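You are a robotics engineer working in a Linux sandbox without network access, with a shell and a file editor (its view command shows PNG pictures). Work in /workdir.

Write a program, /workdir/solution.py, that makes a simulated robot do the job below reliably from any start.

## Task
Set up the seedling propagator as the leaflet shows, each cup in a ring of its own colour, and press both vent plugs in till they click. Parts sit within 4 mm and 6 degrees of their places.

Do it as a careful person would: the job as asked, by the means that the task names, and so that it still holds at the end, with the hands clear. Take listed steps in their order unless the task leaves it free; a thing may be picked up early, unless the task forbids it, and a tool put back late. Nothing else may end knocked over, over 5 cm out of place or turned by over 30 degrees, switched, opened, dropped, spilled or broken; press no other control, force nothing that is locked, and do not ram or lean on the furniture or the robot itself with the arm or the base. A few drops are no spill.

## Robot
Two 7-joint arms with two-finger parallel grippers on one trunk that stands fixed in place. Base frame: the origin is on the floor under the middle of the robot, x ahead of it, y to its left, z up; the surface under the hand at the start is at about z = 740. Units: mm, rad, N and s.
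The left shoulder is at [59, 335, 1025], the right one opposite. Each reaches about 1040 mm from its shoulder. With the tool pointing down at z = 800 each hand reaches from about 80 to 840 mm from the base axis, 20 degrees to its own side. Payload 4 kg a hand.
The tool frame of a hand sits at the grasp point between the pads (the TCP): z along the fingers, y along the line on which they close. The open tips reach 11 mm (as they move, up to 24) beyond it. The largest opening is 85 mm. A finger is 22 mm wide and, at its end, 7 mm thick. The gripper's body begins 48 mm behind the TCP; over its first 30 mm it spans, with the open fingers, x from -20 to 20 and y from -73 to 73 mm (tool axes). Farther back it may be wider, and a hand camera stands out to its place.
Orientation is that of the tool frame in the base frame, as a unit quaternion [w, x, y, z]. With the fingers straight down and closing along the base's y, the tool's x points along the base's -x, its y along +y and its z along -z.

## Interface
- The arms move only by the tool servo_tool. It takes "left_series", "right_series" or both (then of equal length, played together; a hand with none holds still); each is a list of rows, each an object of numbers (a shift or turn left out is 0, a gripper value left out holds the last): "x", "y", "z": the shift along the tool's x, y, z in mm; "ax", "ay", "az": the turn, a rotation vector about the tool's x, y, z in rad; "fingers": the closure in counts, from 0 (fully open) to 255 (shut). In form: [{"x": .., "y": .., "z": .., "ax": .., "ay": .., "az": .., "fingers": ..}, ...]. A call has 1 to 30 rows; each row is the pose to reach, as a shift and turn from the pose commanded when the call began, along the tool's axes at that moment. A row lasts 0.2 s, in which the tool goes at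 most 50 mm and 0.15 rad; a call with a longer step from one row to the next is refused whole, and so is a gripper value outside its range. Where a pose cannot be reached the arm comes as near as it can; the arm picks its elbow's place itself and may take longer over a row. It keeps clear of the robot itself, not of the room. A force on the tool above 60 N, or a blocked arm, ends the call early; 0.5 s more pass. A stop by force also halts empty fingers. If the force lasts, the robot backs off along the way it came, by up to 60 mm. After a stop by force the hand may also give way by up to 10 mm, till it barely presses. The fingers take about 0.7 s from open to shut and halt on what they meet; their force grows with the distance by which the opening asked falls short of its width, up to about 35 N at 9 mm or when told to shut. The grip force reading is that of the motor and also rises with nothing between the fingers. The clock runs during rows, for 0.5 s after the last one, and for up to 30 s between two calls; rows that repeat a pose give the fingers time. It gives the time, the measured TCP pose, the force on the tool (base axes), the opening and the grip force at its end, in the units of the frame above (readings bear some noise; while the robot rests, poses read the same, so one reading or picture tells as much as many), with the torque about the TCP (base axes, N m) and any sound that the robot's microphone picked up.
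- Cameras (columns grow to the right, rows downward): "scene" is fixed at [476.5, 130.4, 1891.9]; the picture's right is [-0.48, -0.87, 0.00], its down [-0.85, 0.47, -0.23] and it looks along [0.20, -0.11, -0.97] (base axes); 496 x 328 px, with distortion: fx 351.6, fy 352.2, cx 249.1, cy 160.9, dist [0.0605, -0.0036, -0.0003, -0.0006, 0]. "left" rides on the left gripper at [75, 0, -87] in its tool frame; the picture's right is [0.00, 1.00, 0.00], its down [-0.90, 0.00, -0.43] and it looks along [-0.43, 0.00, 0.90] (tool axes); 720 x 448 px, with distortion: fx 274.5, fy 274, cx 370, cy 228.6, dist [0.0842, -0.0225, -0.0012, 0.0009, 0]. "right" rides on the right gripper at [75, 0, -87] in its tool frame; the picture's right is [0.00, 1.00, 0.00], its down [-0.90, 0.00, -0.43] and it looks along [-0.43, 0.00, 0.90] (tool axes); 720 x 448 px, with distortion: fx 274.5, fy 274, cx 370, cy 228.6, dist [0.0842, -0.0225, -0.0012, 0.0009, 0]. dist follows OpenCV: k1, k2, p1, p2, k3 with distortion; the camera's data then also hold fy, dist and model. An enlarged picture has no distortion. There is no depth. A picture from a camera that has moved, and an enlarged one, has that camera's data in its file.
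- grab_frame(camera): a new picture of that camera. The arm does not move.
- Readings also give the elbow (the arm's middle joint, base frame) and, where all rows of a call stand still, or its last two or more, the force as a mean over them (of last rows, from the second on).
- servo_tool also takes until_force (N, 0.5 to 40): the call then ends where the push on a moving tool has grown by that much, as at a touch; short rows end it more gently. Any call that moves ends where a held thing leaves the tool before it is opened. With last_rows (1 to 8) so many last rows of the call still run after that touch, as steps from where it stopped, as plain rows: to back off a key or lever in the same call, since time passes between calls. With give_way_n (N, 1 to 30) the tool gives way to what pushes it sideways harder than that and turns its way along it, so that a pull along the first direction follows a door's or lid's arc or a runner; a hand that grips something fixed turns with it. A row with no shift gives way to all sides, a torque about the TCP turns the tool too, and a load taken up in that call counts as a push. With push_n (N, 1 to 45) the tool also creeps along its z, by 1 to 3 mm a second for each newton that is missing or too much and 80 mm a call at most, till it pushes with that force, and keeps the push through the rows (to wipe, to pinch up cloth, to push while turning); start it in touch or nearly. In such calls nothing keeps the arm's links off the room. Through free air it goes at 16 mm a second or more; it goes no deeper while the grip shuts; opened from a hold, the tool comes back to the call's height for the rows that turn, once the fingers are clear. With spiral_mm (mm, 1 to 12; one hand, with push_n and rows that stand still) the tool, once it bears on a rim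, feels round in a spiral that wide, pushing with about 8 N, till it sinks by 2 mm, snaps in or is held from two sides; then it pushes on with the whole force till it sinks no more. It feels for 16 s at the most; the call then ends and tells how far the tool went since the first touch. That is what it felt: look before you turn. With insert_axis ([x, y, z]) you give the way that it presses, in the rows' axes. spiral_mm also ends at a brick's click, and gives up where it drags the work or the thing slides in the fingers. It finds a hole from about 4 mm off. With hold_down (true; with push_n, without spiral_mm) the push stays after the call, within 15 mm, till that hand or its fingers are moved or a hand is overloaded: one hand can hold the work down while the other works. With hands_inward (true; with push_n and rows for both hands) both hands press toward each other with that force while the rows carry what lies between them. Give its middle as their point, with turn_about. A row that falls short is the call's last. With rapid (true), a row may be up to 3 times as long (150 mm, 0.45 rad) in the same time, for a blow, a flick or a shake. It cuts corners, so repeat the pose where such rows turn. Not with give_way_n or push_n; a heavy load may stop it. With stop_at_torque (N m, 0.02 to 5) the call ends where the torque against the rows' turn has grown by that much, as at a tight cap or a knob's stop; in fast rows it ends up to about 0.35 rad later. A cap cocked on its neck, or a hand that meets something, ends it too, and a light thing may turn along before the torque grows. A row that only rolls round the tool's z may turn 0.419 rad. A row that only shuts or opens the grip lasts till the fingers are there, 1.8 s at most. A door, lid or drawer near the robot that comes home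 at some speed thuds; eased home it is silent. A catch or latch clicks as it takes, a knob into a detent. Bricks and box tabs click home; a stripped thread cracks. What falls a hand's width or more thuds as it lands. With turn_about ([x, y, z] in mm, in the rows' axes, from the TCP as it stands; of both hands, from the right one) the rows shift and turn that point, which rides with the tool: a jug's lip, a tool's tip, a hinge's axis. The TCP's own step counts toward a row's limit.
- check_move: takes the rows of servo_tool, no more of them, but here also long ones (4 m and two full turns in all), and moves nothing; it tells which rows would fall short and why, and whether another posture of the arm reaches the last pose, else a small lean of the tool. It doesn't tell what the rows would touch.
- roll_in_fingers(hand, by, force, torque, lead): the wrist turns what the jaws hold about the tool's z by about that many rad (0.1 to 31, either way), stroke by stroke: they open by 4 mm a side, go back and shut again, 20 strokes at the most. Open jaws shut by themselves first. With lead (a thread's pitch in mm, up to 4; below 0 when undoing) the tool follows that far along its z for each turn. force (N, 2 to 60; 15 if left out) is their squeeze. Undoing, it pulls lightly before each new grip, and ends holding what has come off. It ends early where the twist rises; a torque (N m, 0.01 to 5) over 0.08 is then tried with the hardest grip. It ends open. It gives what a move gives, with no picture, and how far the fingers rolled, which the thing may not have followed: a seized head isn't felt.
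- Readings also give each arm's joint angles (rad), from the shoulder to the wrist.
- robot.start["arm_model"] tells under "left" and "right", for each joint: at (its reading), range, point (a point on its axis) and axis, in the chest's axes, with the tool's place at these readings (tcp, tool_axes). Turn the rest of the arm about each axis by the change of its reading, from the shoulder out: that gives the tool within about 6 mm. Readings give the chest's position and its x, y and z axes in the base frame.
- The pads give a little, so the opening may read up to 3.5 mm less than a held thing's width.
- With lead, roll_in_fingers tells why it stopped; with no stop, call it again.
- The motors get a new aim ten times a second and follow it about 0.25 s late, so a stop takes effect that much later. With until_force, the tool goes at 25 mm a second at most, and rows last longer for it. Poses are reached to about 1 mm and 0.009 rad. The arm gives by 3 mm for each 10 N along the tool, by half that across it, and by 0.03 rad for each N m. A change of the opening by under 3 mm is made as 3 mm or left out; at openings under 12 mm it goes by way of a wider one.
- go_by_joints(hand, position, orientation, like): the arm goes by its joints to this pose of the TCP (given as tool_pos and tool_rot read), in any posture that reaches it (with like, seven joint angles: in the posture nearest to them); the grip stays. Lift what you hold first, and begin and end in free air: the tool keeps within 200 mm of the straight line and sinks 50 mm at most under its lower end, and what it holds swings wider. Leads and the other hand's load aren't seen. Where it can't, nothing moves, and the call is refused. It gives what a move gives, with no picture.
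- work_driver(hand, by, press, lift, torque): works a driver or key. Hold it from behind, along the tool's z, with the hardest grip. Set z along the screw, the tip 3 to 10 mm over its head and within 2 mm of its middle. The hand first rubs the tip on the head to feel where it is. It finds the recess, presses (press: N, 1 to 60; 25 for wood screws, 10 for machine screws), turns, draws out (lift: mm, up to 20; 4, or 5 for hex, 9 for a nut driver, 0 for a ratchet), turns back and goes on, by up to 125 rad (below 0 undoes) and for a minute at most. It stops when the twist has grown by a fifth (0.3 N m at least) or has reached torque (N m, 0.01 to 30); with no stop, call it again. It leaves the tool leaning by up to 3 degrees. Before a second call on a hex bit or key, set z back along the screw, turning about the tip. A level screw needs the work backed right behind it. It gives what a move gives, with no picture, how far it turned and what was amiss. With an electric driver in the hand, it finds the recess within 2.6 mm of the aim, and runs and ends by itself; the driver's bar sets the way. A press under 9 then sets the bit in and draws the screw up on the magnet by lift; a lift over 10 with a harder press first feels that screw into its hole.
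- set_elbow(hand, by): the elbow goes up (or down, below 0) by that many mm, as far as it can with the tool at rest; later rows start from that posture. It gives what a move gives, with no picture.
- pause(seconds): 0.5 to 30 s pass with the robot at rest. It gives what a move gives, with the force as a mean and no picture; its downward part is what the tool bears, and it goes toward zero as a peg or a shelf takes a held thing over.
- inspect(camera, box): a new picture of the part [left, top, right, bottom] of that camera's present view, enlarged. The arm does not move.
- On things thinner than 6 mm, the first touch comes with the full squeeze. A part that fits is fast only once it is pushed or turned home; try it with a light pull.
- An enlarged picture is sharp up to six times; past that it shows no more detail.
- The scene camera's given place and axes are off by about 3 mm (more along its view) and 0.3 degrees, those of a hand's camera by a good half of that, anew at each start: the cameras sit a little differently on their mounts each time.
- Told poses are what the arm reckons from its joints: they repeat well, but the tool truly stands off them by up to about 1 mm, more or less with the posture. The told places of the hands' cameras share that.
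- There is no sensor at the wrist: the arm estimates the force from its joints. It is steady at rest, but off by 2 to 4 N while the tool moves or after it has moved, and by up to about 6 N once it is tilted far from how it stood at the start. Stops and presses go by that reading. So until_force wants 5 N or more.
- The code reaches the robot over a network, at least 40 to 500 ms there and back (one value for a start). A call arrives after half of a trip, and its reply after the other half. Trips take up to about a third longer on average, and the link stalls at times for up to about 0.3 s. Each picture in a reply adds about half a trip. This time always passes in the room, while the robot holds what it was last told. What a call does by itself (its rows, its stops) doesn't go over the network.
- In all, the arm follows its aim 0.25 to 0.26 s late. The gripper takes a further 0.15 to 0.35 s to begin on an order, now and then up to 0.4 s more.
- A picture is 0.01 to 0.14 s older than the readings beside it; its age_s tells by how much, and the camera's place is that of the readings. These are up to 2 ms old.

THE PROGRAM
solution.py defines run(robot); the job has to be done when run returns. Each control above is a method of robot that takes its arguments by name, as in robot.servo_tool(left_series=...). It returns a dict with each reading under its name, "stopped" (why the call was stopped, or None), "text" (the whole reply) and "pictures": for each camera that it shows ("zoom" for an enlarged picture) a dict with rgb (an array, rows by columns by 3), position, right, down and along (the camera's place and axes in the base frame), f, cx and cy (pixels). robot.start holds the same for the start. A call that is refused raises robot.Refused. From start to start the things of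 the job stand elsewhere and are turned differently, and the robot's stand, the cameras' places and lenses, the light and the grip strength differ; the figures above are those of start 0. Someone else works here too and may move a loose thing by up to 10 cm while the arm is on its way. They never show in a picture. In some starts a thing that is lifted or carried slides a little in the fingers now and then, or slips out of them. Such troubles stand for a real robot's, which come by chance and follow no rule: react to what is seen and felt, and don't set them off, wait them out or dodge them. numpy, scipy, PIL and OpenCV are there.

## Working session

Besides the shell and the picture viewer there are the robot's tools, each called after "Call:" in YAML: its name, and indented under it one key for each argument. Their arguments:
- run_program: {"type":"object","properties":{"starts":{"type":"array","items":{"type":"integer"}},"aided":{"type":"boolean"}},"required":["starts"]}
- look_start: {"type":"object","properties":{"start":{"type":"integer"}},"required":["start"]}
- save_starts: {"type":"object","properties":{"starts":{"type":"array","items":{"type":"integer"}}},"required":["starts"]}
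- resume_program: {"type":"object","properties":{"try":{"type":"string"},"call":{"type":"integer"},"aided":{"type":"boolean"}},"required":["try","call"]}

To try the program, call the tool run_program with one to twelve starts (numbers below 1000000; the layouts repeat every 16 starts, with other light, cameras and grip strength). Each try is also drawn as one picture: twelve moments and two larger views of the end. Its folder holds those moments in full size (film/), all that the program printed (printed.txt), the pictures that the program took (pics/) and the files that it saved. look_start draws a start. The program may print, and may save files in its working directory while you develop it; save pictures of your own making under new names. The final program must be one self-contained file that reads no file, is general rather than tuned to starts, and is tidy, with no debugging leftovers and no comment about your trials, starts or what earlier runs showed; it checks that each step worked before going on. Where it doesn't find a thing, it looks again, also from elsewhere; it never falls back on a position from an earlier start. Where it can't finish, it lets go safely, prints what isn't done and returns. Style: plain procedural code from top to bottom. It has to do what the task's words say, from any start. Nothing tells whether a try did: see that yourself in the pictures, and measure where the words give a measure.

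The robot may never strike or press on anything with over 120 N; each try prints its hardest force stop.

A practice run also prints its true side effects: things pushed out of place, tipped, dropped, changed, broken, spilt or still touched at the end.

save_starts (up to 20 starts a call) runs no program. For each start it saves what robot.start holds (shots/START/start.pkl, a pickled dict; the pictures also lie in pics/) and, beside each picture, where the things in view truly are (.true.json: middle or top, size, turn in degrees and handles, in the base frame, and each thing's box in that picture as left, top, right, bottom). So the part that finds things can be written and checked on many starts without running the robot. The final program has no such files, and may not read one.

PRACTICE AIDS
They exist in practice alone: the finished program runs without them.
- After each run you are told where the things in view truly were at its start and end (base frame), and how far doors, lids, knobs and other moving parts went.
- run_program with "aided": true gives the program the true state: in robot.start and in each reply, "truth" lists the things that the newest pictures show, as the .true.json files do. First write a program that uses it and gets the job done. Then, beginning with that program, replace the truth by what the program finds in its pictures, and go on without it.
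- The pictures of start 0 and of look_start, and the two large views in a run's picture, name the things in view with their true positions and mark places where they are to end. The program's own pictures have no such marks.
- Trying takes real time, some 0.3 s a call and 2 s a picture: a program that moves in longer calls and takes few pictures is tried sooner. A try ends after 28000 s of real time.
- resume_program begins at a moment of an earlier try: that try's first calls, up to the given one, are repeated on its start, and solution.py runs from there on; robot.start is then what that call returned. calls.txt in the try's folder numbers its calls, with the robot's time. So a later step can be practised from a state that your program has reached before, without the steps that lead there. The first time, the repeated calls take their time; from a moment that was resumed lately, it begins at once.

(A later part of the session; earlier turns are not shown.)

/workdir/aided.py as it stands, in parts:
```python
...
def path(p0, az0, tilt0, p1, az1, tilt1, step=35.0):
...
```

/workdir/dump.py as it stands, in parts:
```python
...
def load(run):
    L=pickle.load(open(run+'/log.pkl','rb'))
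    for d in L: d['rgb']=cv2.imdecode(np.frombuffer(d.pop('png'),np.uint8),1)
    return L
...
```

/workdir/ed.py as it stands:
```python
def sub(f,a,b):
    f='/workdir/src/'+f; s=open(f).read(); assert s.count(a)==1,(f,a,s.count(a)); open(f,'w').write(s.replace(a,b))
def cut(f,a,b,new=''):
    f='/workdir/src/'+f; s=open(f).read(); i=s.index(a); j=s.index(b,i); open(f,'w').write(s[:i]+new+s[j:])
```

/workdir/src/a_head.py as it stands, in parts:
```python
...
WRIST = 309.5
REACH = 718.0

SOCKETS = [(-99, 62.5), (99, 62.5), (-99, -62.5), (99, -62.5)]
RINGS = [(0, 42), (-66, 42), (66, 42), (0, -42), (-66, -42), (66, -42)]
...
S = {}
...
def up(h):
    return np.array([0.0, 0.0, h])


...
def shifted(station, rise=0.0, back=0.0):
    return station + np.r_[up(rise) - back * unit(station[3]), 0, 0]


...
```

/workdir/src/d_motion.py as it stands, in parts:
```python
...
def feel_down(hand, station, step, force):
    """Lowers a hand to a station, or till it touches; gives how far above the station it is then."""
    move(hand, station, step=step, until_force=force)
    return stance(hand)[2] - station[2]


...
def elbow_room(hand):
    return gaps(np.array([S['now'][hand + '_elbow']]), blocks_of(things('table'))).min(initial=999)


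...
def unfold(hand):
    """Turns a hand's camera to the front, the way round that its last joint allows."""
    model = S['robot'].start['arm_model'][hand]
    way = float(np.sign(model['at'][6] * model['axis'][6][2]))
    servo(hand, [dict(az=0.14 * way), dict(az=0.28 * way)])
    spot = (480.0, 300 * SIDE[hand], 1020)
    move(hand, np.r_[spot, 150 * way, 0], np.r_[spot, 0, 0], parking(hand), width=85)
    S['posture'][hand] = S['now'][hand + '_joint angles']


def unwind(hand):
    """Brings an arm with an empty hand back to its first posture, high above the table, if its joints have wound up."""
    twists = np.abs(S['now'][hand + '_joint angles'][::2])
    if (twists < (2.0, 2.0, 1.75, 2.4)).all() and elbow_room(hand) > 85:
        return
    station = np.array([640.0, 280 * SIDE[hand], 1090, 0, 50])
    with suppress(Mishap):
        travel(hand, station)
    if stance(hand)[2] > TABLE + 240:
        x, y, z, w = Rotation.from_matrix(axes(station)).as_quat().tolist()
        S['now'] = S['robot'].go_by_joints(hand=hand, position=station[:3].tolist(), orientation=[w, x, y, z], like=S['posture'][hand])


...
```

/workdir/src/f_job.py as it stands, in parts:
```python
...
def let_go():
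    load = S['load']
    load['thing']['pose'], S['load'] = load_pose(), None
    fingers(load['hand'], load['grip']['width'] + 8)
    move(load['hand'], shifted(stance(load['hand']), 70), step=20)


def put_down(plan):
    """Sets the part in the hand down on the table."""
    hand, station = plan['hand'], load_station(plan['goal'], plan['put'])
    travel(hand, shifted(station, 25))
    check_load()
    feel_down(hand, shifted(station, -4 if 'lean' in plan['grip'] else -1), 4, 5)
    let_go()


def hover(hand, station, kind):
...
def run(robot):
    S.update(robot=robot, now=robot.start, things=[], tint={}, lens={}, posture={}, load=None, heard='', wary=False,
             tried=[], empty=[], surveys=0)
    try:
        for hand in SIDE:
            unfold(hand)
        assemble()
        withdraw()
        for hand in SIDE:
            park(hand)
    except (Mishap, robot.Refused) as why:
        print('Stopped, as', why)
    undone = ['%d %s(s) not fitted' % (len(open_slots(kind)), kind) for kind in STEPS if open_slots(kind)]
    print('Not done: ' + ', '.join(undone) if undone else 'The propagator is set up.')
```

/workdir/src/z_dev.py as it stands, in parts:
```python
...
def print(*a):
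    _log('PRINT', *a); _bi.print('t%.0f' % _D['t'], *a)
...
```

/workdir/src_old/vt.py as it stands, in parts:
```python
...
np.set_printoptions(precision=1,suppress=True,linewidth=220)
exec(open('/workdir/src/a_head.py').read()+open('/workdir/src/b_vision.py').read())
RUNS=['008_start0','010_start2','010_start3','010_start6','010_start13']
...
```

```bash
cd /workdir; head -12 runs/032_start202/log.txt | cut -c1-170; echo; head -10 runs/032_start297/log.txt | cut -c1-170; echo; head -8 runs/032_start291/log.txt | cut -c1-170; python3 - <<'EOF'
import pickle,numpy as np
np.set_printoptions(precision=2,suppress=True,linewidth=200)
Q={'left':[],'right':[]};P={'left':[],'right':[]}
for s in range(200,300):
    st=pickle.load(open('/workdir/shots/%d/start.pkl'%s,'rb'))
    for h in Q: Q[h].append(st[h+'_joint angles']); P[h].append(st[h+'_tool_pos'])
    if s in(202,297,291): print(s,st['left_joint angles'],st['left_tool_pos'],st['chest position'],st['left_elbow'])
for h in Q:
    q=np.array(Q[h]); print(h,'min',q.min(0),'max',q.max(0)); print(np.min(P[h],0),np.max(P[h],0))
    u,c=np.unique(q.round(1)[:,[0,2,6]]//0.5*0.5,axis=0,return_counts=True); print(np.c_[u,c])
print(st['arm_model']['left'])
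EOF
```

```text
  #1 1 unfold l [428.6, 334.4, 1082.5] F[0.5, 0.7, -0.9] w85.2 el[196, 543, 1360] q[2.1, -0.7, 1.4, 1.6, 0.6, 1.7, 2.1]  
  #2 6 unfold/move l [479.6, 300.2, 1020.3] F[0.4, -0.4, -0.5] w85.2 el[193, 395, 1419] q[2.6, -0.4, 2.3, 1.6, 0.3, 1.3, -0.3]  
  #3 8 unfold/move l [499.8, 390.2, 1080.5] F[-0.8, -0.5, -1.5] w85.2 el[160, 409, 1426] q[2.4, -0.3, 2.3, 1.5, 0.2, 1.4, -0.0]  
  #4 9 unfold r [447.3, -103.0, 1068.7] F[0.3, -0.3, -0.8] w85.2 el[204, -297, 1418] q[0.3, 0.4, -0.4, 1.4, 0.1, 1.4, 2.2]  
  #5 15 unfold/move r [480.8, -300.0, 1020.0] F[-0.5, -0.6, -0.1] w85.2 el[182, -317, 1427] q[0.1, 0.3, 0.1, 1.6, -0.0, 1.3, 0.3]  
  #6 17 unfold/move r [500.7, -390.9, 1079.8] F[0.2, 0.4, -0.5] w85.2 el[169, -333, 1431] q[0.0, 0.3, 0.2, 1.5, -0.1, 1.4, 0.2]  
  #7 20 get_ready/unwind/travel/move l [640.3, 280.5, 1090.0] F[-1.2, 1.0, -2.0] w85.2 el[133, 338, 1439] q[2.8, -0.2, 2.7, 1.9, 0.7, 0.3, -0.7]  
  #8 20 survey/get_ready/unwind l [639.7, 280.1, 1090.1] F[-0.6, 1.1, -1.7] w85.2 el[134, 343, 1439] q[2.7, -0.2, 2.6, 1.9, 0.8, 0.3, -0.8]  
  #9 23 survey/travel/move l [510.4, 310.7, 1019.9] F[0.0, 0.4, -0.7] w85.2 el[140, 386, 1434] q[2.4, -0.2, 2.2, 1.8, 0.3, 0.9, -0.3]  
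  #10 pic 0 survey
  #11 26 survey/travel/move l [739.8, 309.1, 1050.8] F[-1.4, 0.6, -1.3] w85.2 el[242, 389, 1400] q[2.7, -0.5, 2.6, 1.6, 0.9, 0.4, -0.7]  
  #12 pic 1 survey

  #1 1 unfold l [479.5, 256.6, 1042.0] F[0.3, -0.1, 1.0] w85.2 el[284, 501, 1335] q[2.4, -0.8, 1.5, 1.6, 0.8, 1.6, 2.0]  
  #2 6 unfold/move l [485.3, 322.4, 1035.7] F[-1.0, -0.3, -0.9] w85.2 el[184, 407, 1420] q[2.5, -0.4, 2.3, 1.6, 0.3, 1.3, -0.2]  
  #3 8 unfold/move l [500.7, 390.8, 1080.7] F[2.0, 0.9, -0.7] w85.2 el[160, 416, 1424] q[2.3, -0.3, 2.3, 1.5, 0.3, 1.4, -0.1]  
  #4 9 unfold r [426.0, -172.7, 1086.4] F[-0.6, -2.4, -1.8] w85.2 el[171, -352, 1430] q[-0.1, 0.3, -0.7, 1.5, 0.2, 1.5, 2.3]  
  #5 14 unfold/move r [479.7, -299.7, 1020.3] F[-2.3, -0.2, -1.0] w85.2 el[184, -338, 1427] q[-0.0, 0.3, -0.1, 1.6, 0.0, 1.3, 0.1]  
  #6 16 unfold/move r [499.7, -390.2, 1080.7] F[0.6, -1.1, -1.4] w85.2 el[162, -353, 1432] q[-0.2, 0.3, -0.0, 1.5, -0.0, 1.3, 0.1]  
  #7 19 get_ready/unwind/travel/move l [639.4, 279.5, 1089.0] F[2.7, 1.2, -1.3] w85.2 el[134, 340, 1439] q[2.8, -0.2, 2.6, 1.9, 0.8, 0.3, -0.8]  
  #8 20 survey/get_ready/unwind l [640.2, 280.7, 1090.2] F[2.8, 1.7, -0.8] w85.2 el[135, 345, 1439] q[2.7, -0.2, 2.5, 1.9, 0.8, 0.3, -0.8]  
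  #9 22 survey/travel/move l [510.2, 309.3, 1019.3] F[2.1, 0.8, -1.4] w85.2 el[139, 395, 1432] q[2.3, -0.3, 2.1, 1.8, 0.3, 0.9, -0.3]  
  #10 pic 0 survey

  #1 1 unfold l [510.3, 186.5, 978.5] F[0.4, 0.9, 1.1] w85.2 el[270, 363, 1388] q[-0.1, 0.5, -0.7, 1.5, 0.4, 1.2, 2.3]  
  #2 7 unfold/move l [479.7, 299.6, 1020.3] F[-0.8, 0.3, 0.4] w85.2 el[183, 341, 1427] q[-0.0, 0.3, -0.2, 1.6, 0.0, 1.3, 0.0]  
  #3 9 unfold/move l [500.2, 390.3, 1080.4] F[0.3, -0.9, -1.0] w85.2 el[164, 357, 1431] q[-0.2, 0.3, -0.1, 1.4, 0.0, 1.3, 0.1]  
  #4 10 unfold r [439.6, -133.8, 1056.3] F[0.4, 0.6, 1.5] w85.2 el[201, -331, 1421] q[0.0, 0.3, -0.6, 1.5, 0.2, 1.4, 2.2]  
  #5 16 unfold/move r [481.1, -300.8, 1020.0] F[0.3, 0.7, 1.0] w85.2 el[184, -331, 1426] q[0.0, 0.3, -0.1, 1.6, 0.0, 1.3, 0.2]  
  #6 18 unfold/move r [501.8, -390.8, 1080.3] F[0.2, 0.2, -0.1] w85.2 el[167, -348, 1430] q[-0.1, 0.3, 0.0, 1.4, -0.0, 1.4, 0.2]  
  #7 20 survey/travel/move l [510.2, 309.6, 1019.8] F[-0.5, 0.2, 0.2] w85.2 el[132, 339, 1439] q[-0.1, 0.2, -0.1, 1.8, 0.1, 0.9, -0.1]  
  #8 pic 0 survey
202 [2.122, -0.723, 1.304, 1.618, 0.7, 1.709, 2.356] [428.7, 334.4, 1082.7] [-0.1, 0.2, 1024.7] [212.1, 558.2, 1344.1]
291 [-0.159, 0.557, -0.757, 1.489, 0.393, 1.251, 2.496] [510.3, 186.4, 978.6] [0.1, -0.1, 1024.8] [275.0, 372.1, 1384.0]
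297 [2.452, -0.803, 1.477, 1.552, 0.801, 1.651, 2.206] [479.4, 256.7, 1042.3] [-0.1, 0.1, 1024.7] [297.1, 511.0, 1321.8]
left min [-0.81 -0.8  -1.35  0.77 -0.44  1.21 -2.68] max [2.45 0.78 1.48 1.62 0.8  1.71 2.83]
[374.7  13.6 977.7] [ 551.   640.7 1086.3]
[[-1.  -1.5  2.   1. ]
 [-1.  -1.5  2.5  3. ]
 [-0.5 -1.5  2.   2. ]
 [-0.5 -1.   2.5 34. ]
 [-0.5 -0.5  2.5  7. ]
 [-0.5  0.  -2.5  1. ]
 [-0.  -1.   2.   4. ]
 [ 0.  -1.   2.5 15. ]
 [ 0.  -0.5  2.   5. ]
 [ 0.  -0.5  2.5 19. ]
 [ 0.5 -0.5  2.   1. ]
 [ 0.5 -0.5  2.5  1. ]
 [ 0.5 -0.   2.   2. ]
 [ 0.5  0.   2.5  1. ]
 [ 0.5  1.  -3.   1. ]
 [ 2.   1.   2.   2. ]
 [ 2.5  1.5  2.   1. ]]
right min [-0.91 -0.72 -1.58  1.27 -0.65  1.22 -2.72] max [2.13 0.72 1.37 1.79 0.7  1.67 2.64]
[ 298.7 -581.5  978.3] [ 560.9  -65.6 1087. ]
[[-1.  -2.   2.5  1. ]
 [-1.  -1.5  2.   3. ]
 [-1.  -1.5  2.5 15. ]
 [-1.  -0.  -2.5  2. ]
 [-0.5 -1.5  2.   9. ]
 [-0.5 -1.5  2.5 12. ]
 [-0.5 -1.   2.   2. ]
 [-0.5 -1.   2.5 27. ]
 [ 0.  -1.   2.   3. ]
 [-0.  -1.   2.5  5. ]
 [ 0.  -0.5  2.   2. ]
 [ 0.  -0.5  2.5  2. ]
 [ 0.   0.5 -3.   2. ]
 [ 0.   0.5 -2.5  3. ]
 [ 0.   1.  -3.   1. ]
 [ 0.   1.  -2.5  2. ]
 [ 0.5  0.5 -3.   1. ]
 [ 0.5  1.  -3.   2. ]
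 [ 0.5  1.  -2.5  3. ]
 [ 2.   1.   2.   3. ]]
{'at': [-0.00855, 0.31137, -0.63146, 1.45002, 0.18378, 1.43815, 2.51799], 'range': [[-3.05433, 3.05433], [-2.19911, 2.19911], [-3.05433, 3.05433], [0.03491, 2.53073], [-3.05433, 3.05433], [-2.04204, 2.04204], [-3.05433, 3.05433]], 'point': [[60.0, 330.0, -128.4], [60.0, 335.4, 0.0], [124.4, 342.3, 200.3], [185.3, 337.7, 401.7], [349.5, 211.8, 375.5], [434.6, 150.3, 361.7], [434.7, 150.1, 194.2]], 'axis': [[0.0, 0.0, -1.0], [-0.0086, 1.0, 0.0], [0.3064, 0.0026, 0.9519], [0.5549, 0.812, -0.1809], [0.8047, -0.5791, -0.1309], [0.5841, 0.8117, 0.0003], [0.0012, -0.0006, -1.0]], 'slides': [False, False, False, False, False, False, False], 'tcp': [434.9, 150.0, 52.2], 'tool_axes': [[-1.0, 0.0002, -0.0012], [0.0002, 1.0, -0.0006], [0.0012, -0.0006, -1.0]]}
```

```bash
cd /workdir; cat > /tmp/e4.py <<'EOF'
import sys; sys.path.insert(0,'/workdir/src'); sys.path.insert(0,'/workdir')
from ed import *
sub('d_motion.py',"    S['posture'][hand] = S['now'][hand + '_joint angles']\n","")
sub('d_motion.py','''    """Brings an arm with an empty hand back to its first posture, high above the table, if its joints have wound up."""
    twists = np.abs(S['now'][hand + '_joint angles'][::2])
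    if (twists < (2.0, 2.0, 1.75, 2.4)).all() and elbow_room(hand) > 85:
''','''    """Brings an arm with an empty hand into its plain posture, high above the table, if its joints have wound up."""
    joints = S['now'][hand + '_joint angles']
    if (np.abs(joints[::2]) < (2.0, 2.0, 1.75, 2.4)).all() and joints[1] > 0 and elbow_room(hand) > 85:
''')
sub('d_motion.py',"like=S['posture'][hand])","like=PLAIN_POSTURE)")
sub('a_head.py',"REACH = 718.0\n","REACH = 718.0\nPLAIN_POSTURE = [0.0, 0.3, 0.0, 1.8, 0.0, 0.4, 0.0]\n")
sub('f_job.py',"lens={}, posture={}, load=None, heard='', wary=False,\n             tried=[], empty=[], surveys=0)","lens={}, load=None, heard='', wary=False, tried=[], empty=[], surveys=0)")
sub('f_job.py','''    feel_down(hand, shifted(station, -4 if 'lean' in plan['grip'] else -1), 4, 5)
    let_go()
''','''    feel_down(hand, shifted(station, -4 if 'lean' in plan['grip'] else -1), 4, 5)
    let_go()
    thing['pose'][3] = 0
''')
sub('f_job.py',"def put_down(plan):","def put_down(thing, plan):")
sub('f_job.py',"        put_down(plan)\n","        put_down(thing, plan)\n")
EOF
python3 /tmp/e4.py; grep -n -E "SLID|^PLAN|PRINT|FELT|STOCK" runs/032_start127/log.txt | grep -v "FELT10 short [-0-9.]* miss \[[^]]*\] $" | sed -n '12,62p' | cut -c1-200
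```

```text
219:    FELT10 short -0.2 miss [-0.5  0.1] leg true off [-1.5  0. ] yaw 0 z 16 tilt 0
221:    FELT3 short 0.7 miss [0.7 0.2] leg true off [-0.5  0. ] yaw 0 z 4 tilt 0
230:PLAN deck [ 830. -325.  -87.    0.] -> [772.1 -44.8 -90.3  38. ] effort 1.1 right [ 3. 35.] [-0.3 35. ] 50 0.0s
256:    FELT10 short 0.7 miss [0.  0.6] deck true off [0. 0.] yaw 0 z 56 tilt 0
260:    FELT3 short 0.8 miss [0. 0.] deck true off [0. 0.] yaw 0 z 38 tilt 0
269:PLAN white cup [ 625.  -492.5    0.     0. ] -> [814.  -44.6 -90.2   9. ] effort 5.2 right [-14.1  35. ] [-0.4 35. ] 45 0.1s
292:    FELT10 short -0.8 miss [-0.5  0.8] cup true off [0. 0.] yaw 0 z 48 tilt 1
295:    FELT3 short 1.2 miss [-0.  -0.5] cup true off [ 1. -1.] yaw 0 z 9 tilt 2
304:PLAN red cup [ 600.  -152.5    0.     0. ] -> [812.9  22.6 -90.1   9. ] effort 9.6 left [-39.1  40. ] [-71.  40.] 45 0.2s
319:SLID red seedling cup 324.7 tool frame [-65.7  27.6  70.9] world [-26.8  -7.3 -96.6] tilt 0 at [731.0, 22.0, 791.0]
321:PRINT Looking again, as the left hand did not get through: stopped in row 12 (left hand): the held thing left the tool; the commanded pose is now the measured one
339:STOCK table [840. -40. -90.   0.] 0.00; leaflet [965.   42.5 -98.    0. ] 0.00; base [772.5 -45.  -90.    0. ] 0.00; leg [710.  54. -90.   4.] 2; leg [ 710. -144.  -90.    4.] 3; leg [ 835. -144. 
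340:PLAN red cup [735.   22.5   0.    9. ] -> [814.5  21.  -90.    9. ] effort 12.3 left [-23.  40.] [-71.1  40. ] 45 0.2s
355:SLID red seedling cup 400.6 tool frame [-67.9   8.8  61. ] world [-15.6  -1.2 -90.4] tilt 11 at [727.0, 20.0, 796.0]
357:PRINT Looking again, as the left hand did not get through: stopped in row 4 (left hand): the held thing left the tool; the commanded pose is now the measured one
375:STOCK table [840. -40. -90.   0.] 0.00; leaflet [967.5  42.5 -98.    0. ] 0.00; base [772.5 -45.  -90.    0. ] 0.00; leg [710.  54. -90.   4.] 2; leg [ 710. -144.  -90.    4.] 3; leg [ 835. -144. 
376:PLAN yellow cup [732.5  32.5   0.    9. ] -> [730.5  21.  -90.    9. ] effort 9.6 left [-22.4  25. ] [-23.3  25. ] 45 0.2s
384:PLAN red cup [728.5  34.1   0.    9. ] -> [814.5  21.  -90.    9. ] effort 13.3 left [-22.4  45. ] [-71.1  45. ] 45 0.2s
414:    FELT10 short 0.1 miss [0.1 0.2] cup true off [-2.7  0.6] yaw 0 z 50 tilt 3
416:    FELT3 short 0.2 miss [-0.2 -0.4] cup true off [-1.7 -0.4] yaw 0 z 9 tilt 4
425:PLAN yellow cup [ 670. -410.    0.    0.] -> [ 793.5 -107.2  -97.1    9. ] effort 6.2 right [-6.4 35. ] [66. 35.] 45 0.1s
440:SLID white seedling cup 528.8 tool frame [-104.9  -86.4   55.4] world [ -78.4   65.8 -105.2] tilt 0 at [655.0, -245.0, 782.0]
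442:PRINT Looking again, as the right hand did not get through: stopped in row 8 (right hand): the held thing left the tool; the commanded pose is now the measured one
462:STOCK table [840. -40. -90.   0.] 0.00; leaflet [960.   32.5 -96.    0. ] 0.00; base [772.5 -45.  -90.    0. ] 0.00; leg [710.  54. -90.   4.] 2; leg [ 710. -144.  -90.    4.] 3; leg [ 835. -144. 
463:PLAN fallen cup [ 745. -410.  270.    0.] -> [ 840. -340.    0.    0.] effort 7.3 right [-90. -10.] [-0.3 67. ] 45 0.1s
473:SLID yellow seedling cup 599.3 tool frame [-0.6  0.5  0. ] world [-0.7  0.3 -0.2] tilt 54 at [722.0, -494.0, 886.0]
475:SLID yellow seedling cup 602.2 tool frame [ 0.  -0.8  0.1] world [ 0.3  0.8 -0. ] tilt 14 at [832.0, -431.0, 895.0]
477:SLID yellow seedling cup 604.7 tool frame [-0.4  0.2 -0.1] world [-0.3 -0.2 -0.3] tilt 2 at [840.0, -339.0, 812.0]
480:    FELT4 short 0.2 miss [-0.2  0.2] 
501:STOCK table [840.  -37.5 -90.    0. ] 0.00; leaflet [967.5  45.  -98.    0. ] 0.00; base [772.5 -45.  -90.    0. ] 0.00; leg [710.  54. -90.   4.] 2; leg [ 710. -144.  -90.    4.] 3; leg [ 835. -1
502:PLAN yellow cup [ 842.5 -340.     0.     0. ] -> [ 814.5 -111.   -90.     9. ] effort 8.5 right [-0.3 35. ] [65.4 35. ] 45 0.1s
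530:    FELT10 short 0.1 miss [ 0.2 -0.4] cup true off [ 0.4 -1.4] yaw 0 z 49 tilt 1
532:    FELT3 short 0.0 miss [ 0.2 -0.5] cup true off [-0.6 -1.4] yaw 0 z 8 tilt 0
541:PLAN white cup [ 657.5 -247.5    0.     0. ] -> [718.5 -31.4 -97.3   9. ] effort 4.7 right [ 7.6 35. ] [12.9 35. ] 45 0.2s
564:    FELT10 short -0.6 miss [-0.5 -0. ] cup true off [-0.3  1.9] yaw 0 z 48 tilt 1
566:    FELT3 short 1.1 miss [-0.1 -0.8] cup true off [0.7 0.9] yaw 0 z 8 tilt 1
575:PLAN yellow cup [612.5 -37.5   0.    0. ] -> [727.1  35.6 -97.9   9. ] effort 5.7 left [-31.3  35. ] [-52.4  35. ] 45 0.2s
597:    FELT10 short -0.3 miss [-0.2  0.5] cup true off [0.6 0.4] yaw 0 z 49 tilt 0
599:    FELT3 short 3.6 miss [ 0.5 -0.7] cup true off [ 0.6 -0.6] yaw 0 z 12 tilt 0
608:PLAN red cup [ 535.  -342.5    0.     0. ] -> [710.7 -95.1 -98.    9. ] effort 6.1 right [-0.8 30. ] [38.7 30. ] 45 0.1s
630:    FELT10 short -0.6 miss [ 0.1 -0.2] cup true off [-0.2  0.5] yaw 0 z 48 tilt 0
633:    FELT3 short -0.5 miss [0.3 0.2] cup true off [-0.2  0.5] yaw 0 z 7 tilt 1
642:PLAN dome [817.5 305.  -90.    0. ] -> [760.1 -35.3 -98.5  18. ] effort 1.1 left [ 0. 35.] [-8.5 35. ] 60 0.0s
667:SLID clear dome 858.5 tool frame [-2.6 -0.1 -2.5] world [-3.6  0.2  0.5] tilt 4 at [768.0, -46.0, 845.0]
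669:    FELT10 short 1.7 miss [-0.1 -1. ] dome true off [-2. -1.] yaw -1 z 33 tilt 4
678:    FELT3 short 7.5 miss [0.3 0.7] dome true off [2. 1.] yaw 1 z 18 tilt 4
683:    FELT3 short 16.6 miss [ 0.  -0.4] dome true off [1. 2.] yaw 0 z 26 tilt 3
688:    FELT3 short 7.1 miss [ 0.4 -0.4] dome true off [-1.  0.] yaw 0 z 18 tilt 4
689:PRINT Looking again, as the dome stays on the rim
690:SLID clear dome 885.6 tool frame [-0.9  0.4  2.9] world [ 0.9 -0.4 -2.9] tilt 4 at [812.0, 306.0, 845.0]
693:    FELT10 short 6.5 miss [0.3 0.1] dome true off [ 48. 350.] yaw 1 z 0 tilt 2
```

```bash
cd /workdir; sed -n '355,424p' runs/032_start127/log.txt | grep -v "survey" | cut -c1-190; python3 - <<'EOF'
import sys; sys.path.insert(0,'/workdir')
from dump import *
L=load('runs/032_start127')
for i,d in enumerate(L):
    if 44<=i<=56: print(i,d['tag'],[(t['name'][:8],t['centre'],t['tilt']) for t in d['truth'] if t['name'] in('deck leg','cup deck','propagator base') and t['tilt']>1 or t['name']=='propagator base'])
EOF
```

```text
SLID red seedling cup 400.6 tool frame [-67.9   8.8  61. ] world [-15.6  -1.2 -90.4] tilt 11 at [727.0, 20.0, 796.0]
  #171 401 aim/hover/travel/move l [736.4, 24.8, 904.7] F[0.1, 1.2, 2.2] w40.3 el[320, 196, 1327] q[0.5, 0.8, 0.2, 1.4, -0.6, 0.3, 0.6] stopped in row 4 (left hand): the held thing left the 
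PRINT Looking again, as the left hand did not get through: stopped in row 4 (left hand): the held thing left the tool; the commanded pose is now the measured one
  #172 402 withdraw/fingers l [736.0, 25.2, 905.0] F[1.0, 0.7, 2.4] w47.6 el[318, 195, 1328] q[0.5, 0.8, 0.2, 1.4, -0.6, 0.3, 0.6]  
  #173 404 withdraw/move l [736.5, 24.1, 979.8] F[1.2, -0.5, 2.7] w47.6 el[286, 191, 1351] q[0.6, 0.7, 0.3, 1.4, -0.6, 0.5, 0.5]  
  #180 421 get_ready/park/travel/move l [500.6, 389.8, 1081.7] F[1.2, -0.1, 1.2] w85.1 el[191, 252, 1416] q[0.6, 0.4, 1.1, 1.5, -0.4, 1.4, 0.5]  
STOCK table [840. -40. -90.   0.] 0.00; leaflet [967.5  42.5 -98.    0. ] 0.00; base [772.5 -45.  -90.    0. ] 0.00; leg [710.  54. -90.   4.] 2; leg [ 710. -144.  -90.    4.] 3; leg [ 835. 
PLAN yellow cup [732.5  32.5   0.    9. ] -> [730.5  21.  -90.    9. ] effort 9.6 left [-22.4  25. ] [-23.3  25. ] 45 0.2s
  #189 455 get_ready/park/travel/move r [503.2, -362.2, 1074.4] F[1.8, -0.6, 0.2] w85.1 el[155, -331, 1435] q[0.0, 0.2, 0.2, 1.5, -0.1, 1.3, 0.1]  
  #190 456 get_ready/park/travel/move r [500.3, -389.9, 1079.5] F[1.2, -0.8, 1.1] w85.1 el[166, -336, 1432] q[-0.0, 0.3, 0.2, 1.5, -0.1, 1.3, 0.2]  
  #191 461 examine/examine/travel/move l [703.6, 45.0, 919.4] F[-0.6, 1.2, 2.3] w85.1 el[287, 112, 1304] q[0.8, 0.8, 0.7, 1.3, -0.8, 0.8, 0.4]  
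  #192 pic 47 examine/examine/look
    fit cup 0.49 [728.5  34.1   0.    9. ] err [1.5 0.1 0.  0. ] tilt 4
    fit cup 0.49 [728.5  34.1   0.    9. ] err [1.5 0.1 0.  0. ] tilt 4
    EXAMINED True cup red [728.5  34.1   0.    9. ] 0.87
PLAN red cup [728.5  34.1   0.    9. ] -> [814.5  21.  -90.    9. ] effort 13.3 left [-22.4  45. ] [-71.1  45. ] 45 0.2s
  #193 467 examine/examine/travel/move l [691.2, 49.6, 917.6] F[0.5, -0.6, 3.7] w85.1 el[291, 227, 1362] q[0.4, 0.6, 0.0, 1.7, -1.1, -0.0, 1.1]  
  #194 pic 48 examine/examine/look
    fit cup 0.49 [729.9  33.6   0.    9. ] err [ 2.9 -0.4  0.   0. ] tilt 4
    fit cup 0.49 [729.9  33.6   0.    9. ] err [ 2.9 -0.4  0.   0. ] tilt 4
    EXAMINED True cup red [729.9  33.6   0.    9. ] 0.91
  #195 473 pick/move l [720.1, 37.6, 865.5] F[0.5, -1.0, 4.7] w63.3 el[351, 251, 1317] q[0.3, 0.8, -0.2, 1.6, -1.1, -0.2, 1.2]  
  #196 476 pick/feel_down/feel_down/move l [720.0, 38.1, 807.8] F[1.3, -1.4, 3.8] w63.3 el[396, 276, 1272] q[0.2, 0.9, -0.4, 1.6, -0.8, -0.3, 1.0]  
    FELT10 short -0.0 miss [0.1 0.4] 
  #197 pic 49 pick/look
    fit cup 0.35 [729.5  35.5   0.    9. ] err [1.5 1.5 0.  0. ] tilt 4
  #198 479 pick/fingers l [720.2, 37.5, 809.4] F[2.2, -1.4, 7.0] w44.8 el[395, 273, 1273] q[0.2, 0.9, -0.4, 1.6, -0.9, -0.3, 1.0]  
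  #199 480 pick/move l [719.6, 38.2, 832.9] F[-0.9, -0.1, 2.8] w44.8 el[376, 266, 1294] q[0.2, 0.9, -0.3, 1.6, -0.9, -0.3, 1.1]  
  #200 483 aim/hover/travel/move l [793.3, 82.2, 905.1] F[1.7, 1.0, 0.3] w44.8 el[427, 316, 1227] q[0.1, 1.1, -0.0, 0.8, -0.8, 1.1, 1.5]  
  #201 pic 50 aim/look
    fit cup 0.30 [798.   72.5 -49.3 104.7] err [ 2.  -0.5  0.  -0.3] tilt 4
    fit deck 0.16 [772.4 -44.3 -86.2  39. ] err [11.4 -7.3 10.8 14. ] tilt 4
    fit deck 0.44 [768.5  29.2 -96.9  36.2] err [ 7.5 66.2  0.1 11.2] tilt 4
  #202 487 aim/hover/travel/move l [795.0, 151.6, 903.0] F[0.1, 1.2, 2.3] w44.8 el[427, 354, 1227] q[-0.1, 1.1, -0.0, 0.8, -0.8, 1.1, 1.6]  
  #203 pic 51 aim/look
    fit cup 0.30 [797.9 142.3 -49.1 102.6] err [-0.1  0.3  0.  -0.4] tilt 4
    fit deck 0.47 [768.2  27.6 -96.7  34.8] err [ 7.2 64.6  0.3  9.8] tilt 4
    fit deck 0.50 [760.3 -38.4 -96.9  33.6] err [-0.7 -1.4  0.1  8.6] tilt 4
  #204 490 aim/hover/travel/move l [789.5, 83.5, 905.3] F[0.8, 1.1, 0.6] w44.8 el[424, 317, 1235] q[0.0, 1.0, -0.0, 0.9, -0.8, 1.0, 1.6]  
  #205 pic 52 aim/look
    fit cup 0.30 [794.8  73.7 -48.7 104.9] err [ 1.8 -0.3  0.  -1.1] tilt 4
    fit deck 0.49 [760.4 -37.  -97.1  32.8] err [-0.6 -0.  -0.1  7.8] tilt 4
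    fit deck 0.45 [768.6  29.4 -96.9  36.6] err [ 7.6 66.4  0.1 11.6] tilt 4
  #206 493 lower/move l [804.5, 32.7, 904.9] F[0.2, -0.5, 1.5] w44.8 el[434, 287, 1212] q[0.1, 1.1, -0.0, 0.7, -0.8, 1.0, 1.4]  
  #207 496 lower/feel_down/feel_down/move l [805.0, 33.3, 849.5] F[0.8, 3.2, 0.4] w44.8 el[447, 290, 1185] q[0.1, 1.2, -0.0, 0.8, -0.8, 1.0, 1.5]  
    FELT10 short 0.1 miss [0.1 0.2] cup true off [-2.7  0.6] yaw 0 z 50 tilt 3
  #208 500 touch_down/feel_down/feel_down/move l [804.7, 32.7, 808.6] F[0.5, 0.1, 0.7] w44.8 el[454, 289, 1165] q[0.1, 1.2, -0.0, 0.8, -0.9, 0.9, 1.6]  
    FELT3 short 0.2 miss [-0.2 -0.4] cup true off [-1.7 -0.4] yaw 0 z 9 tilt 4
  #209 501 let_go/fingers l [804.7, 32.7, 809.0] F[0.3, 0.1, 0.8] w52.4 el[453, 288, 1165] q[0.1, 1.2, -0.0, 0.8, -0.9, 0.9, 1.6]  
  #210 503 let_go/move l [805.3, 32.9, 879.5] F[0.4, 1.3, 2.3] w52.4 el[441, 287, 1197] q[0.1, 1.1, -0.0, 0.7, -0.8, 1.0, 1.5]  
  #211 505 seated/travel/move l [795.5, 61.8, 918.7] F[0.5, 0.9, -0.2] w85.1 el[426, 306, 1230] q[0.1, 1.1, -0.0, 0.8, -0.8, 1.1, 1.5]  
  #212 pic 53 seated/look
    fit deck 0.55 [760.  -36.5 -97.1  33. ] err [-0.   0.5 -0.1  8. ] tilt 4
    fit deck 0.55 [760.  -36.5 -97.1  33. ] err [-0.   0.5 -0.1  8. ] tilt 4
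    fit cup 0.46 [809.6  21.9 -97.1   9. ] err [ 0.6 -1.1  0.   3. ] tilt 4
    fit cup 0.46 [809.6  21.9   0.    9. ] err [ 0.6 -1.1  0.   3. ] tilt 4
44 survey cup [('deck leg', [709.0, 63.0, 769.0], 24), ('deck leg', [814.0, -132.0, 755.0], 111), ('deck leg', [835.0, 54.0, 767.0], 2), ('deck leg', [733.0, -153.0, 756.0], 103), ('cup deck', [760.0, -37.0, 790.0], 4)]
45 survey cup [('deck leg', [709.0, 63.0, 769.0], 24), ('deck leg', [814.0, -132.0, 755.0], 111), ('deck leg', [835.0, 54.0, 767.0], 2), ('deck leg', [733.0, -153.0, 756.0], 103), ('cup deck', [760.0, -37.0, 790.0], 4), ('propagat', [772.0, -44.0, 755.0], 0)]
46 survey cup [('deck leg', [709.0, 63.0, 769.0], 24), ('deck leg', [814.0, -132.0, 755.0], 111), ('deck leg', [835.0, 54.0, 767.0], 2), ('deck leg', [733.0, -153.0, 756.0], 103), ('cup deck', [760.0, -37.0, 790.0], 4), ('propagat', [772.0, -44.0, 755.0], 0)]
47 examine/examine/look cup [('deck leg', [709.0, 63.0, 769.0], 24), ('deck leg', [814.0, -132.0, 755.0], 111), ('deck leg', [835.0, 54.0, 767.0], 2), ('deck leg', [733.0, -153.0, 756.0], 103), ('cup deck', [760.0, -37.0, 790.0], 4), ('propagat', [772.0, -44.0, 755.0], 0)]
48 examine/examine/look cup [('deck leg', [709.0, 63.0, 769.0], 24), ('deck leg', [814.0, -132.0, 755.0], 111), ('deck leg', [835.0, 54.0, 767.0], 2), ('deck leg', [733.0, -153.0, 756.0], 103), ('cup deck', [760.0, -37.0, 790.0], 4), ('propagat', [772.0, -44.0, 755.0], 0)]
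49 pick/look cup [('deck leg', [710.0, 63.0, 769.0], 24), ('deck leg', [814.0, -132.0, 755.0], 111), ('deck leg', [835.0, 54.0, 767.0], 2), ('deck leg', [734.0, -153.0, 755.0], 104), ('cup deck', [761.0, -37.0, 790.0], 4), ('propagat', [772.0, -44.0, 755.0], 0)]
50 aim/look cup [('deck leg', [710.0, 63.0, 769.0], 24), ('deck leg', [814.0, -132.0, 755.0], 110), ('deck leg', [733.0, -153.0, 755.0], 108), ('cup deck', [761.0, -37.0, 790.0], 4), ('propagat', [772.0, -44.0, 755.0], 0)]
51 aim/look cup [('deck leg', [710.0, 63.0, 769.0], 24), ('deck leg', [814.0, -132.0, 755.0], 110), ('deck leg', [733.0, -153.0, 755.0], 108), ('cup deck', [761.0, -37.0, 790.0], 4), ('propagat', [772.0, -44.0, 755.0], 0)]
52 aim/look cup [('deck leg', [710.0, 63.0, 769.0], 24), ('deck leg', [814.0, -132.0, 755.0], 110), ('deck leg', [733.0, -153.0, 755.0], 108), ('cup deck', [761.0, -37.0, 790.0], 4), ('propagat', [772.0, -44.0, 755.0], 0)]
53 seated/look cup [('deck leg', [709.0, 63.0, 769.0], 23), ('deck leg', [814.0, -132.0, 755.0], 110), ('deck leg', [733.0, -153.0, 755.0], 108), ('cup deck', [760.0, -37.0, 790.0], 4), ('propagat', [772.0, -44.0, 755.0], 0)]
54 examine/examine/look cup [('deck leg', [709.0, 63.0, 769.0], 23), ('deck leg', [814.0, -132.0, 755.0], 110), ('deck leg', [733.0, -153.0, 755.0], 108), ('cup deck', [760.0, -37.0, 790.0], 4), ('propagat', [772.0, -44.0, 755.0], 0)]
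55 pick/look cup [('deck leg', [709.0, 63.0, 769.0], 23), ('deck leg', [814.0, -132.0, 755.0], 110), ('deck leg', [733.0, -153.0, 755.0], 108), ('cup deck', [760.0, -37.0, 790.0], 4), ('propagat', [772.0, -44.0, 755.0], 0)]
56 survey cup [('deck leg', [709.0, 63.0, 769.0], 23), ('deck leg', [814.0, -132.0, 755.0], 110), ('deck leg', [733.0, -153.0, 755.0], 108), ('cup deck', [760.0, -37.0, 790.0], 4)]
```

```bash
cd /workdir; grep -h STOCK runs/032_start291/log.txt | cut -d';' -f4-10 | cut -c1-330; for s in 285 231 252; do echo == $s; grep -B7 -E "PRINT.*(not between|not gripped)" runs/032_start$s/log.txt | cut -c1-170; done; echo; grep -B5 "plug is not where" runs/032_start127/log.txt | cut -c1-150; for s in 297 202 285 257 230 239 208 231 252 262 127; do grep -h STOCK runs/032_start$s/log.txt | head -1 | cut -d';' -f4- | tr ';' '\n' | awk '{printf "%s%s ", substr($1,1,3), $NF}'; echo " $s"; done
```

```text
 deck [ 870.  -387.5 -135.     0. ] 0.83; dome [790.  327.5 -87.    0. ] 0.98; leg [605. 365.   0.   0.] 0.84; leg [635. 155.   0.   0.] 0.82; leg [647.5 342.5   0.    0. ] 0.79; fallen leg [930. 210. 270.   0.] 0.73; white cup [632.5 -80.    0.    0. ] 0.87
 leg [832.5 104.  -90.    4. ] 0; leg [832.5 -94.  -90.    4. ] 1; leg [707.5 104.  -90.    4. ] 2; deck [ 870.  -387.5 -135.     0. ] 0.82; dome [790.  327.5 -87.    0. ] 0.96; leg [502.5 172.5   0.    0. ] 0.71; yellow cup [ 617.5 -372.5    0.     0. ] 0.92
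== 285
    fit dome 0.73 [1026.9  404.1 -173.5   -0.6] err [ 0.9  2.1  0.5 -0.6] tilt 0
    EXAMINED True dome None [1026.9  404.1 -173.5    0. ] 0.95
  #252 505 pick/move l [1005.1, 401.9, 900.1] F[-1.1, -0.6, -0.2] w31.6 el[451, 345, 1178] q[-0.0, 1.2, 0.1, 0.8, -0.1, 0.1, 0.0]  
  #253 507 pick/feel_down/feel_down/move l [1005.0, 402.1, 870.6] F[-1.3, 0.1, 0.2] w31.6 el[456, 348, 1163] q[-0.0, 1.2, 0.1, 0.8, -0.1, 0.1, 0.0]  
    FELT10 short 0.3 miss [-0.3  0.4] 
  #254 pic 59 pick/look
    fit dome 0.61 [1023.   403.2 -173.5    2.8] err [-3.   1.2  0.5  2.8] tilt 0
PRINT Looking again, as the dome is not between the fingers
== 231
    EXAMINED True dome None [ 960.2  333.7 -268.5   24.2] 0.99
  #348 708 pick/move l [950.1, 333.4, 923.6] F[0.9, 2.5, 0.8] w79.9 el[424, 244, 1216] q[0.2, 1.1, 0.7, 0.9, -1.1, 0.5, 0.6]  
  #349 710 pick/feel_down/feel_down/move l [951.2, 333.1, 893.8] F[1.7, 1.4, 0.5] w79.9 el[431, 247, 1205] q[0.2, 1.1, 0.6, 1.0, -1.1, 0.4, 0.7]  
    FELT10 short 0.4 miss [ 0.6 -0.4] 
  #350 pic 74 pick/look
    fit dome 0.31 [ 962.2  334.9 -269.1   19. ] err [-3.8  4.9 -0.1 19. ] tilt 0
  #351 712 pick/fingers l [951.0, 334.0, 895.2] F[1.3, 0.7, 2.5] w0.0 el[431, 249, 1206] q[0.2, 1.1, 0.6, 1.0, -1.1, 0.4, 0.7]  
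PRINT Looking again, as the dome was not gripped
== 252
    fit plug 0.69 [ 562.5 -207.2    0.     0. ] err [-0.5  0.8  0.   0. ] tilt 0
    EXAMINED True plug None [ 562.5 -207.2    0.     0. ] 1.00
  #287 646 pick/move r [555.5, -208.8, 793.0] F[-0.7, 0.2, 2.2] w45.1 el[306, -232, 1352] q[0.4, 0.7, 0.2, 2.2, 0.2, -0.4, -0.3]  [('stops so far', 3)]
  #288 648 pick/feel_down/feel_down/move r [555.0, -209.0, 772.5] F[-0.3, -0.5, 3.3] w45.1 el[326, -225, 1334] q[0.4, 0.7, 0.2, 2.3, 0.2, -0.5, -0.3]  [('stops so far', 3
    FELT10 short 0.0 miss [ 0.1 -0.1] 
  #289 pic 63 pick/look
    fit plug 0.07 [ 564.  -203.3    0.     0. ] err [15.  63.7  0.   0. ] tilt 0
PRINT Looking again, as the plug is not between the fingers

    fit dome 0.58 [767.1 -43.8 -90.6  19.4] err [1.1 0.2 0.4 1.4] tilt 0
    fit dome 0.58 [767.1 -43.8 -90.6  19.4] err [1.1 0.2 0.4 1.4] tilt 0
PLAN plug [540. 255.   0.   0.] -> [768.6  30.4 -90.7 125. ] effort 1.7 left [-8.4 35. ] [-21.6  35. ] 26 0.2s
  #423 990 examine/examine/travel/move l [501.8, 259.6, 882.0] F[-0.5, -0.2, 5.0] w85.1 el[201, 322, 1420] q[0.1, 0.3, -0.1, 2.4, -0.2, -0.2, 0.2]  
  #424 pic 105 examine/examine/look
PRINT Looking again, as the plug is not where it was
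dec0.73 dom0.93 leg0.82 leg0.76 leg0.75 leg0.70 whi0.88 whi0.88 red0.87 yel0.85 red0.83 yel0.75 plu0.78 plu0.51  297
dec0.70 dom0.85 leg0.92 leg0.81 leg0.81 leg0.80 whi0.92 whi0.92 red0.84 red0.84 yel0.81 yel0.79 plu0.76 plu0.61  202
dec0.78 dom0.96 leg0.89 leg0.84 leg0.82 leg0.80 whi0.92 whi0.90 red0.86 yel0.85 red0.85 yel0.81 plu0.81 plu0.65  285
dec0.82 dom0.85 leg0.88 leg0.84 leg0.84 leg0.76 whi0.88 whi0.85 red0.80 yel0.79 red0.78 yel0.75 plu0.94 plu0.89  257
dec0.84 dom0.92 leg0.82 leg0.82 leg0.81 leg0.78 whi0.89 red0.88 yel0.87 whi0.85 red0.83 yel0.75 plu0.95 plu0.88  230
dec0.69 dom0.71 leg0.82 leg0.80 leg0.77 leg0.76 whi0.96 whi0.89 red0.86 yel0.84 red0.84 yel0.78 plu0.64 plu0.60  239
dec0.86 dom0.87 leg0.90 leg0.89 leg0.89 leg0.82 whi0.90 whi0.87 red0.83 yel0.83 yel0.79 red0.78 plu0.95 plu0.94  208
dec0.87 dom0.98 leg0.93 leg0.88 leg0.85 leg0.77 whi0.93 whi0.91 red0.87 yel0.84 yel0.84 red0.82 plu0.90 plu0.89  231
dec0.69 dom0.85 leg0.86 leg0.85 leg0.83 leg0.80 whi0.89 red0.85 whi0.85 red0.85 yel0.85 yel0.84 plu0.86 plu0.81  252
dec0.85 dom0.88 leg0.87 leg0.86 leg0.85 leg0.85 whi0.88 red0.86 whi0.84 red0.79 yel0.79 yel0.76 plu0.99 plu0.90  262
dec0.69 dom0.92 leg0.86 leg0.84 leg0.82 leg0.81 whi0.96 whi0.85 red0.84 red0.83 yel0.80 yel0.78 plu0.84 plu0.51  127
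```

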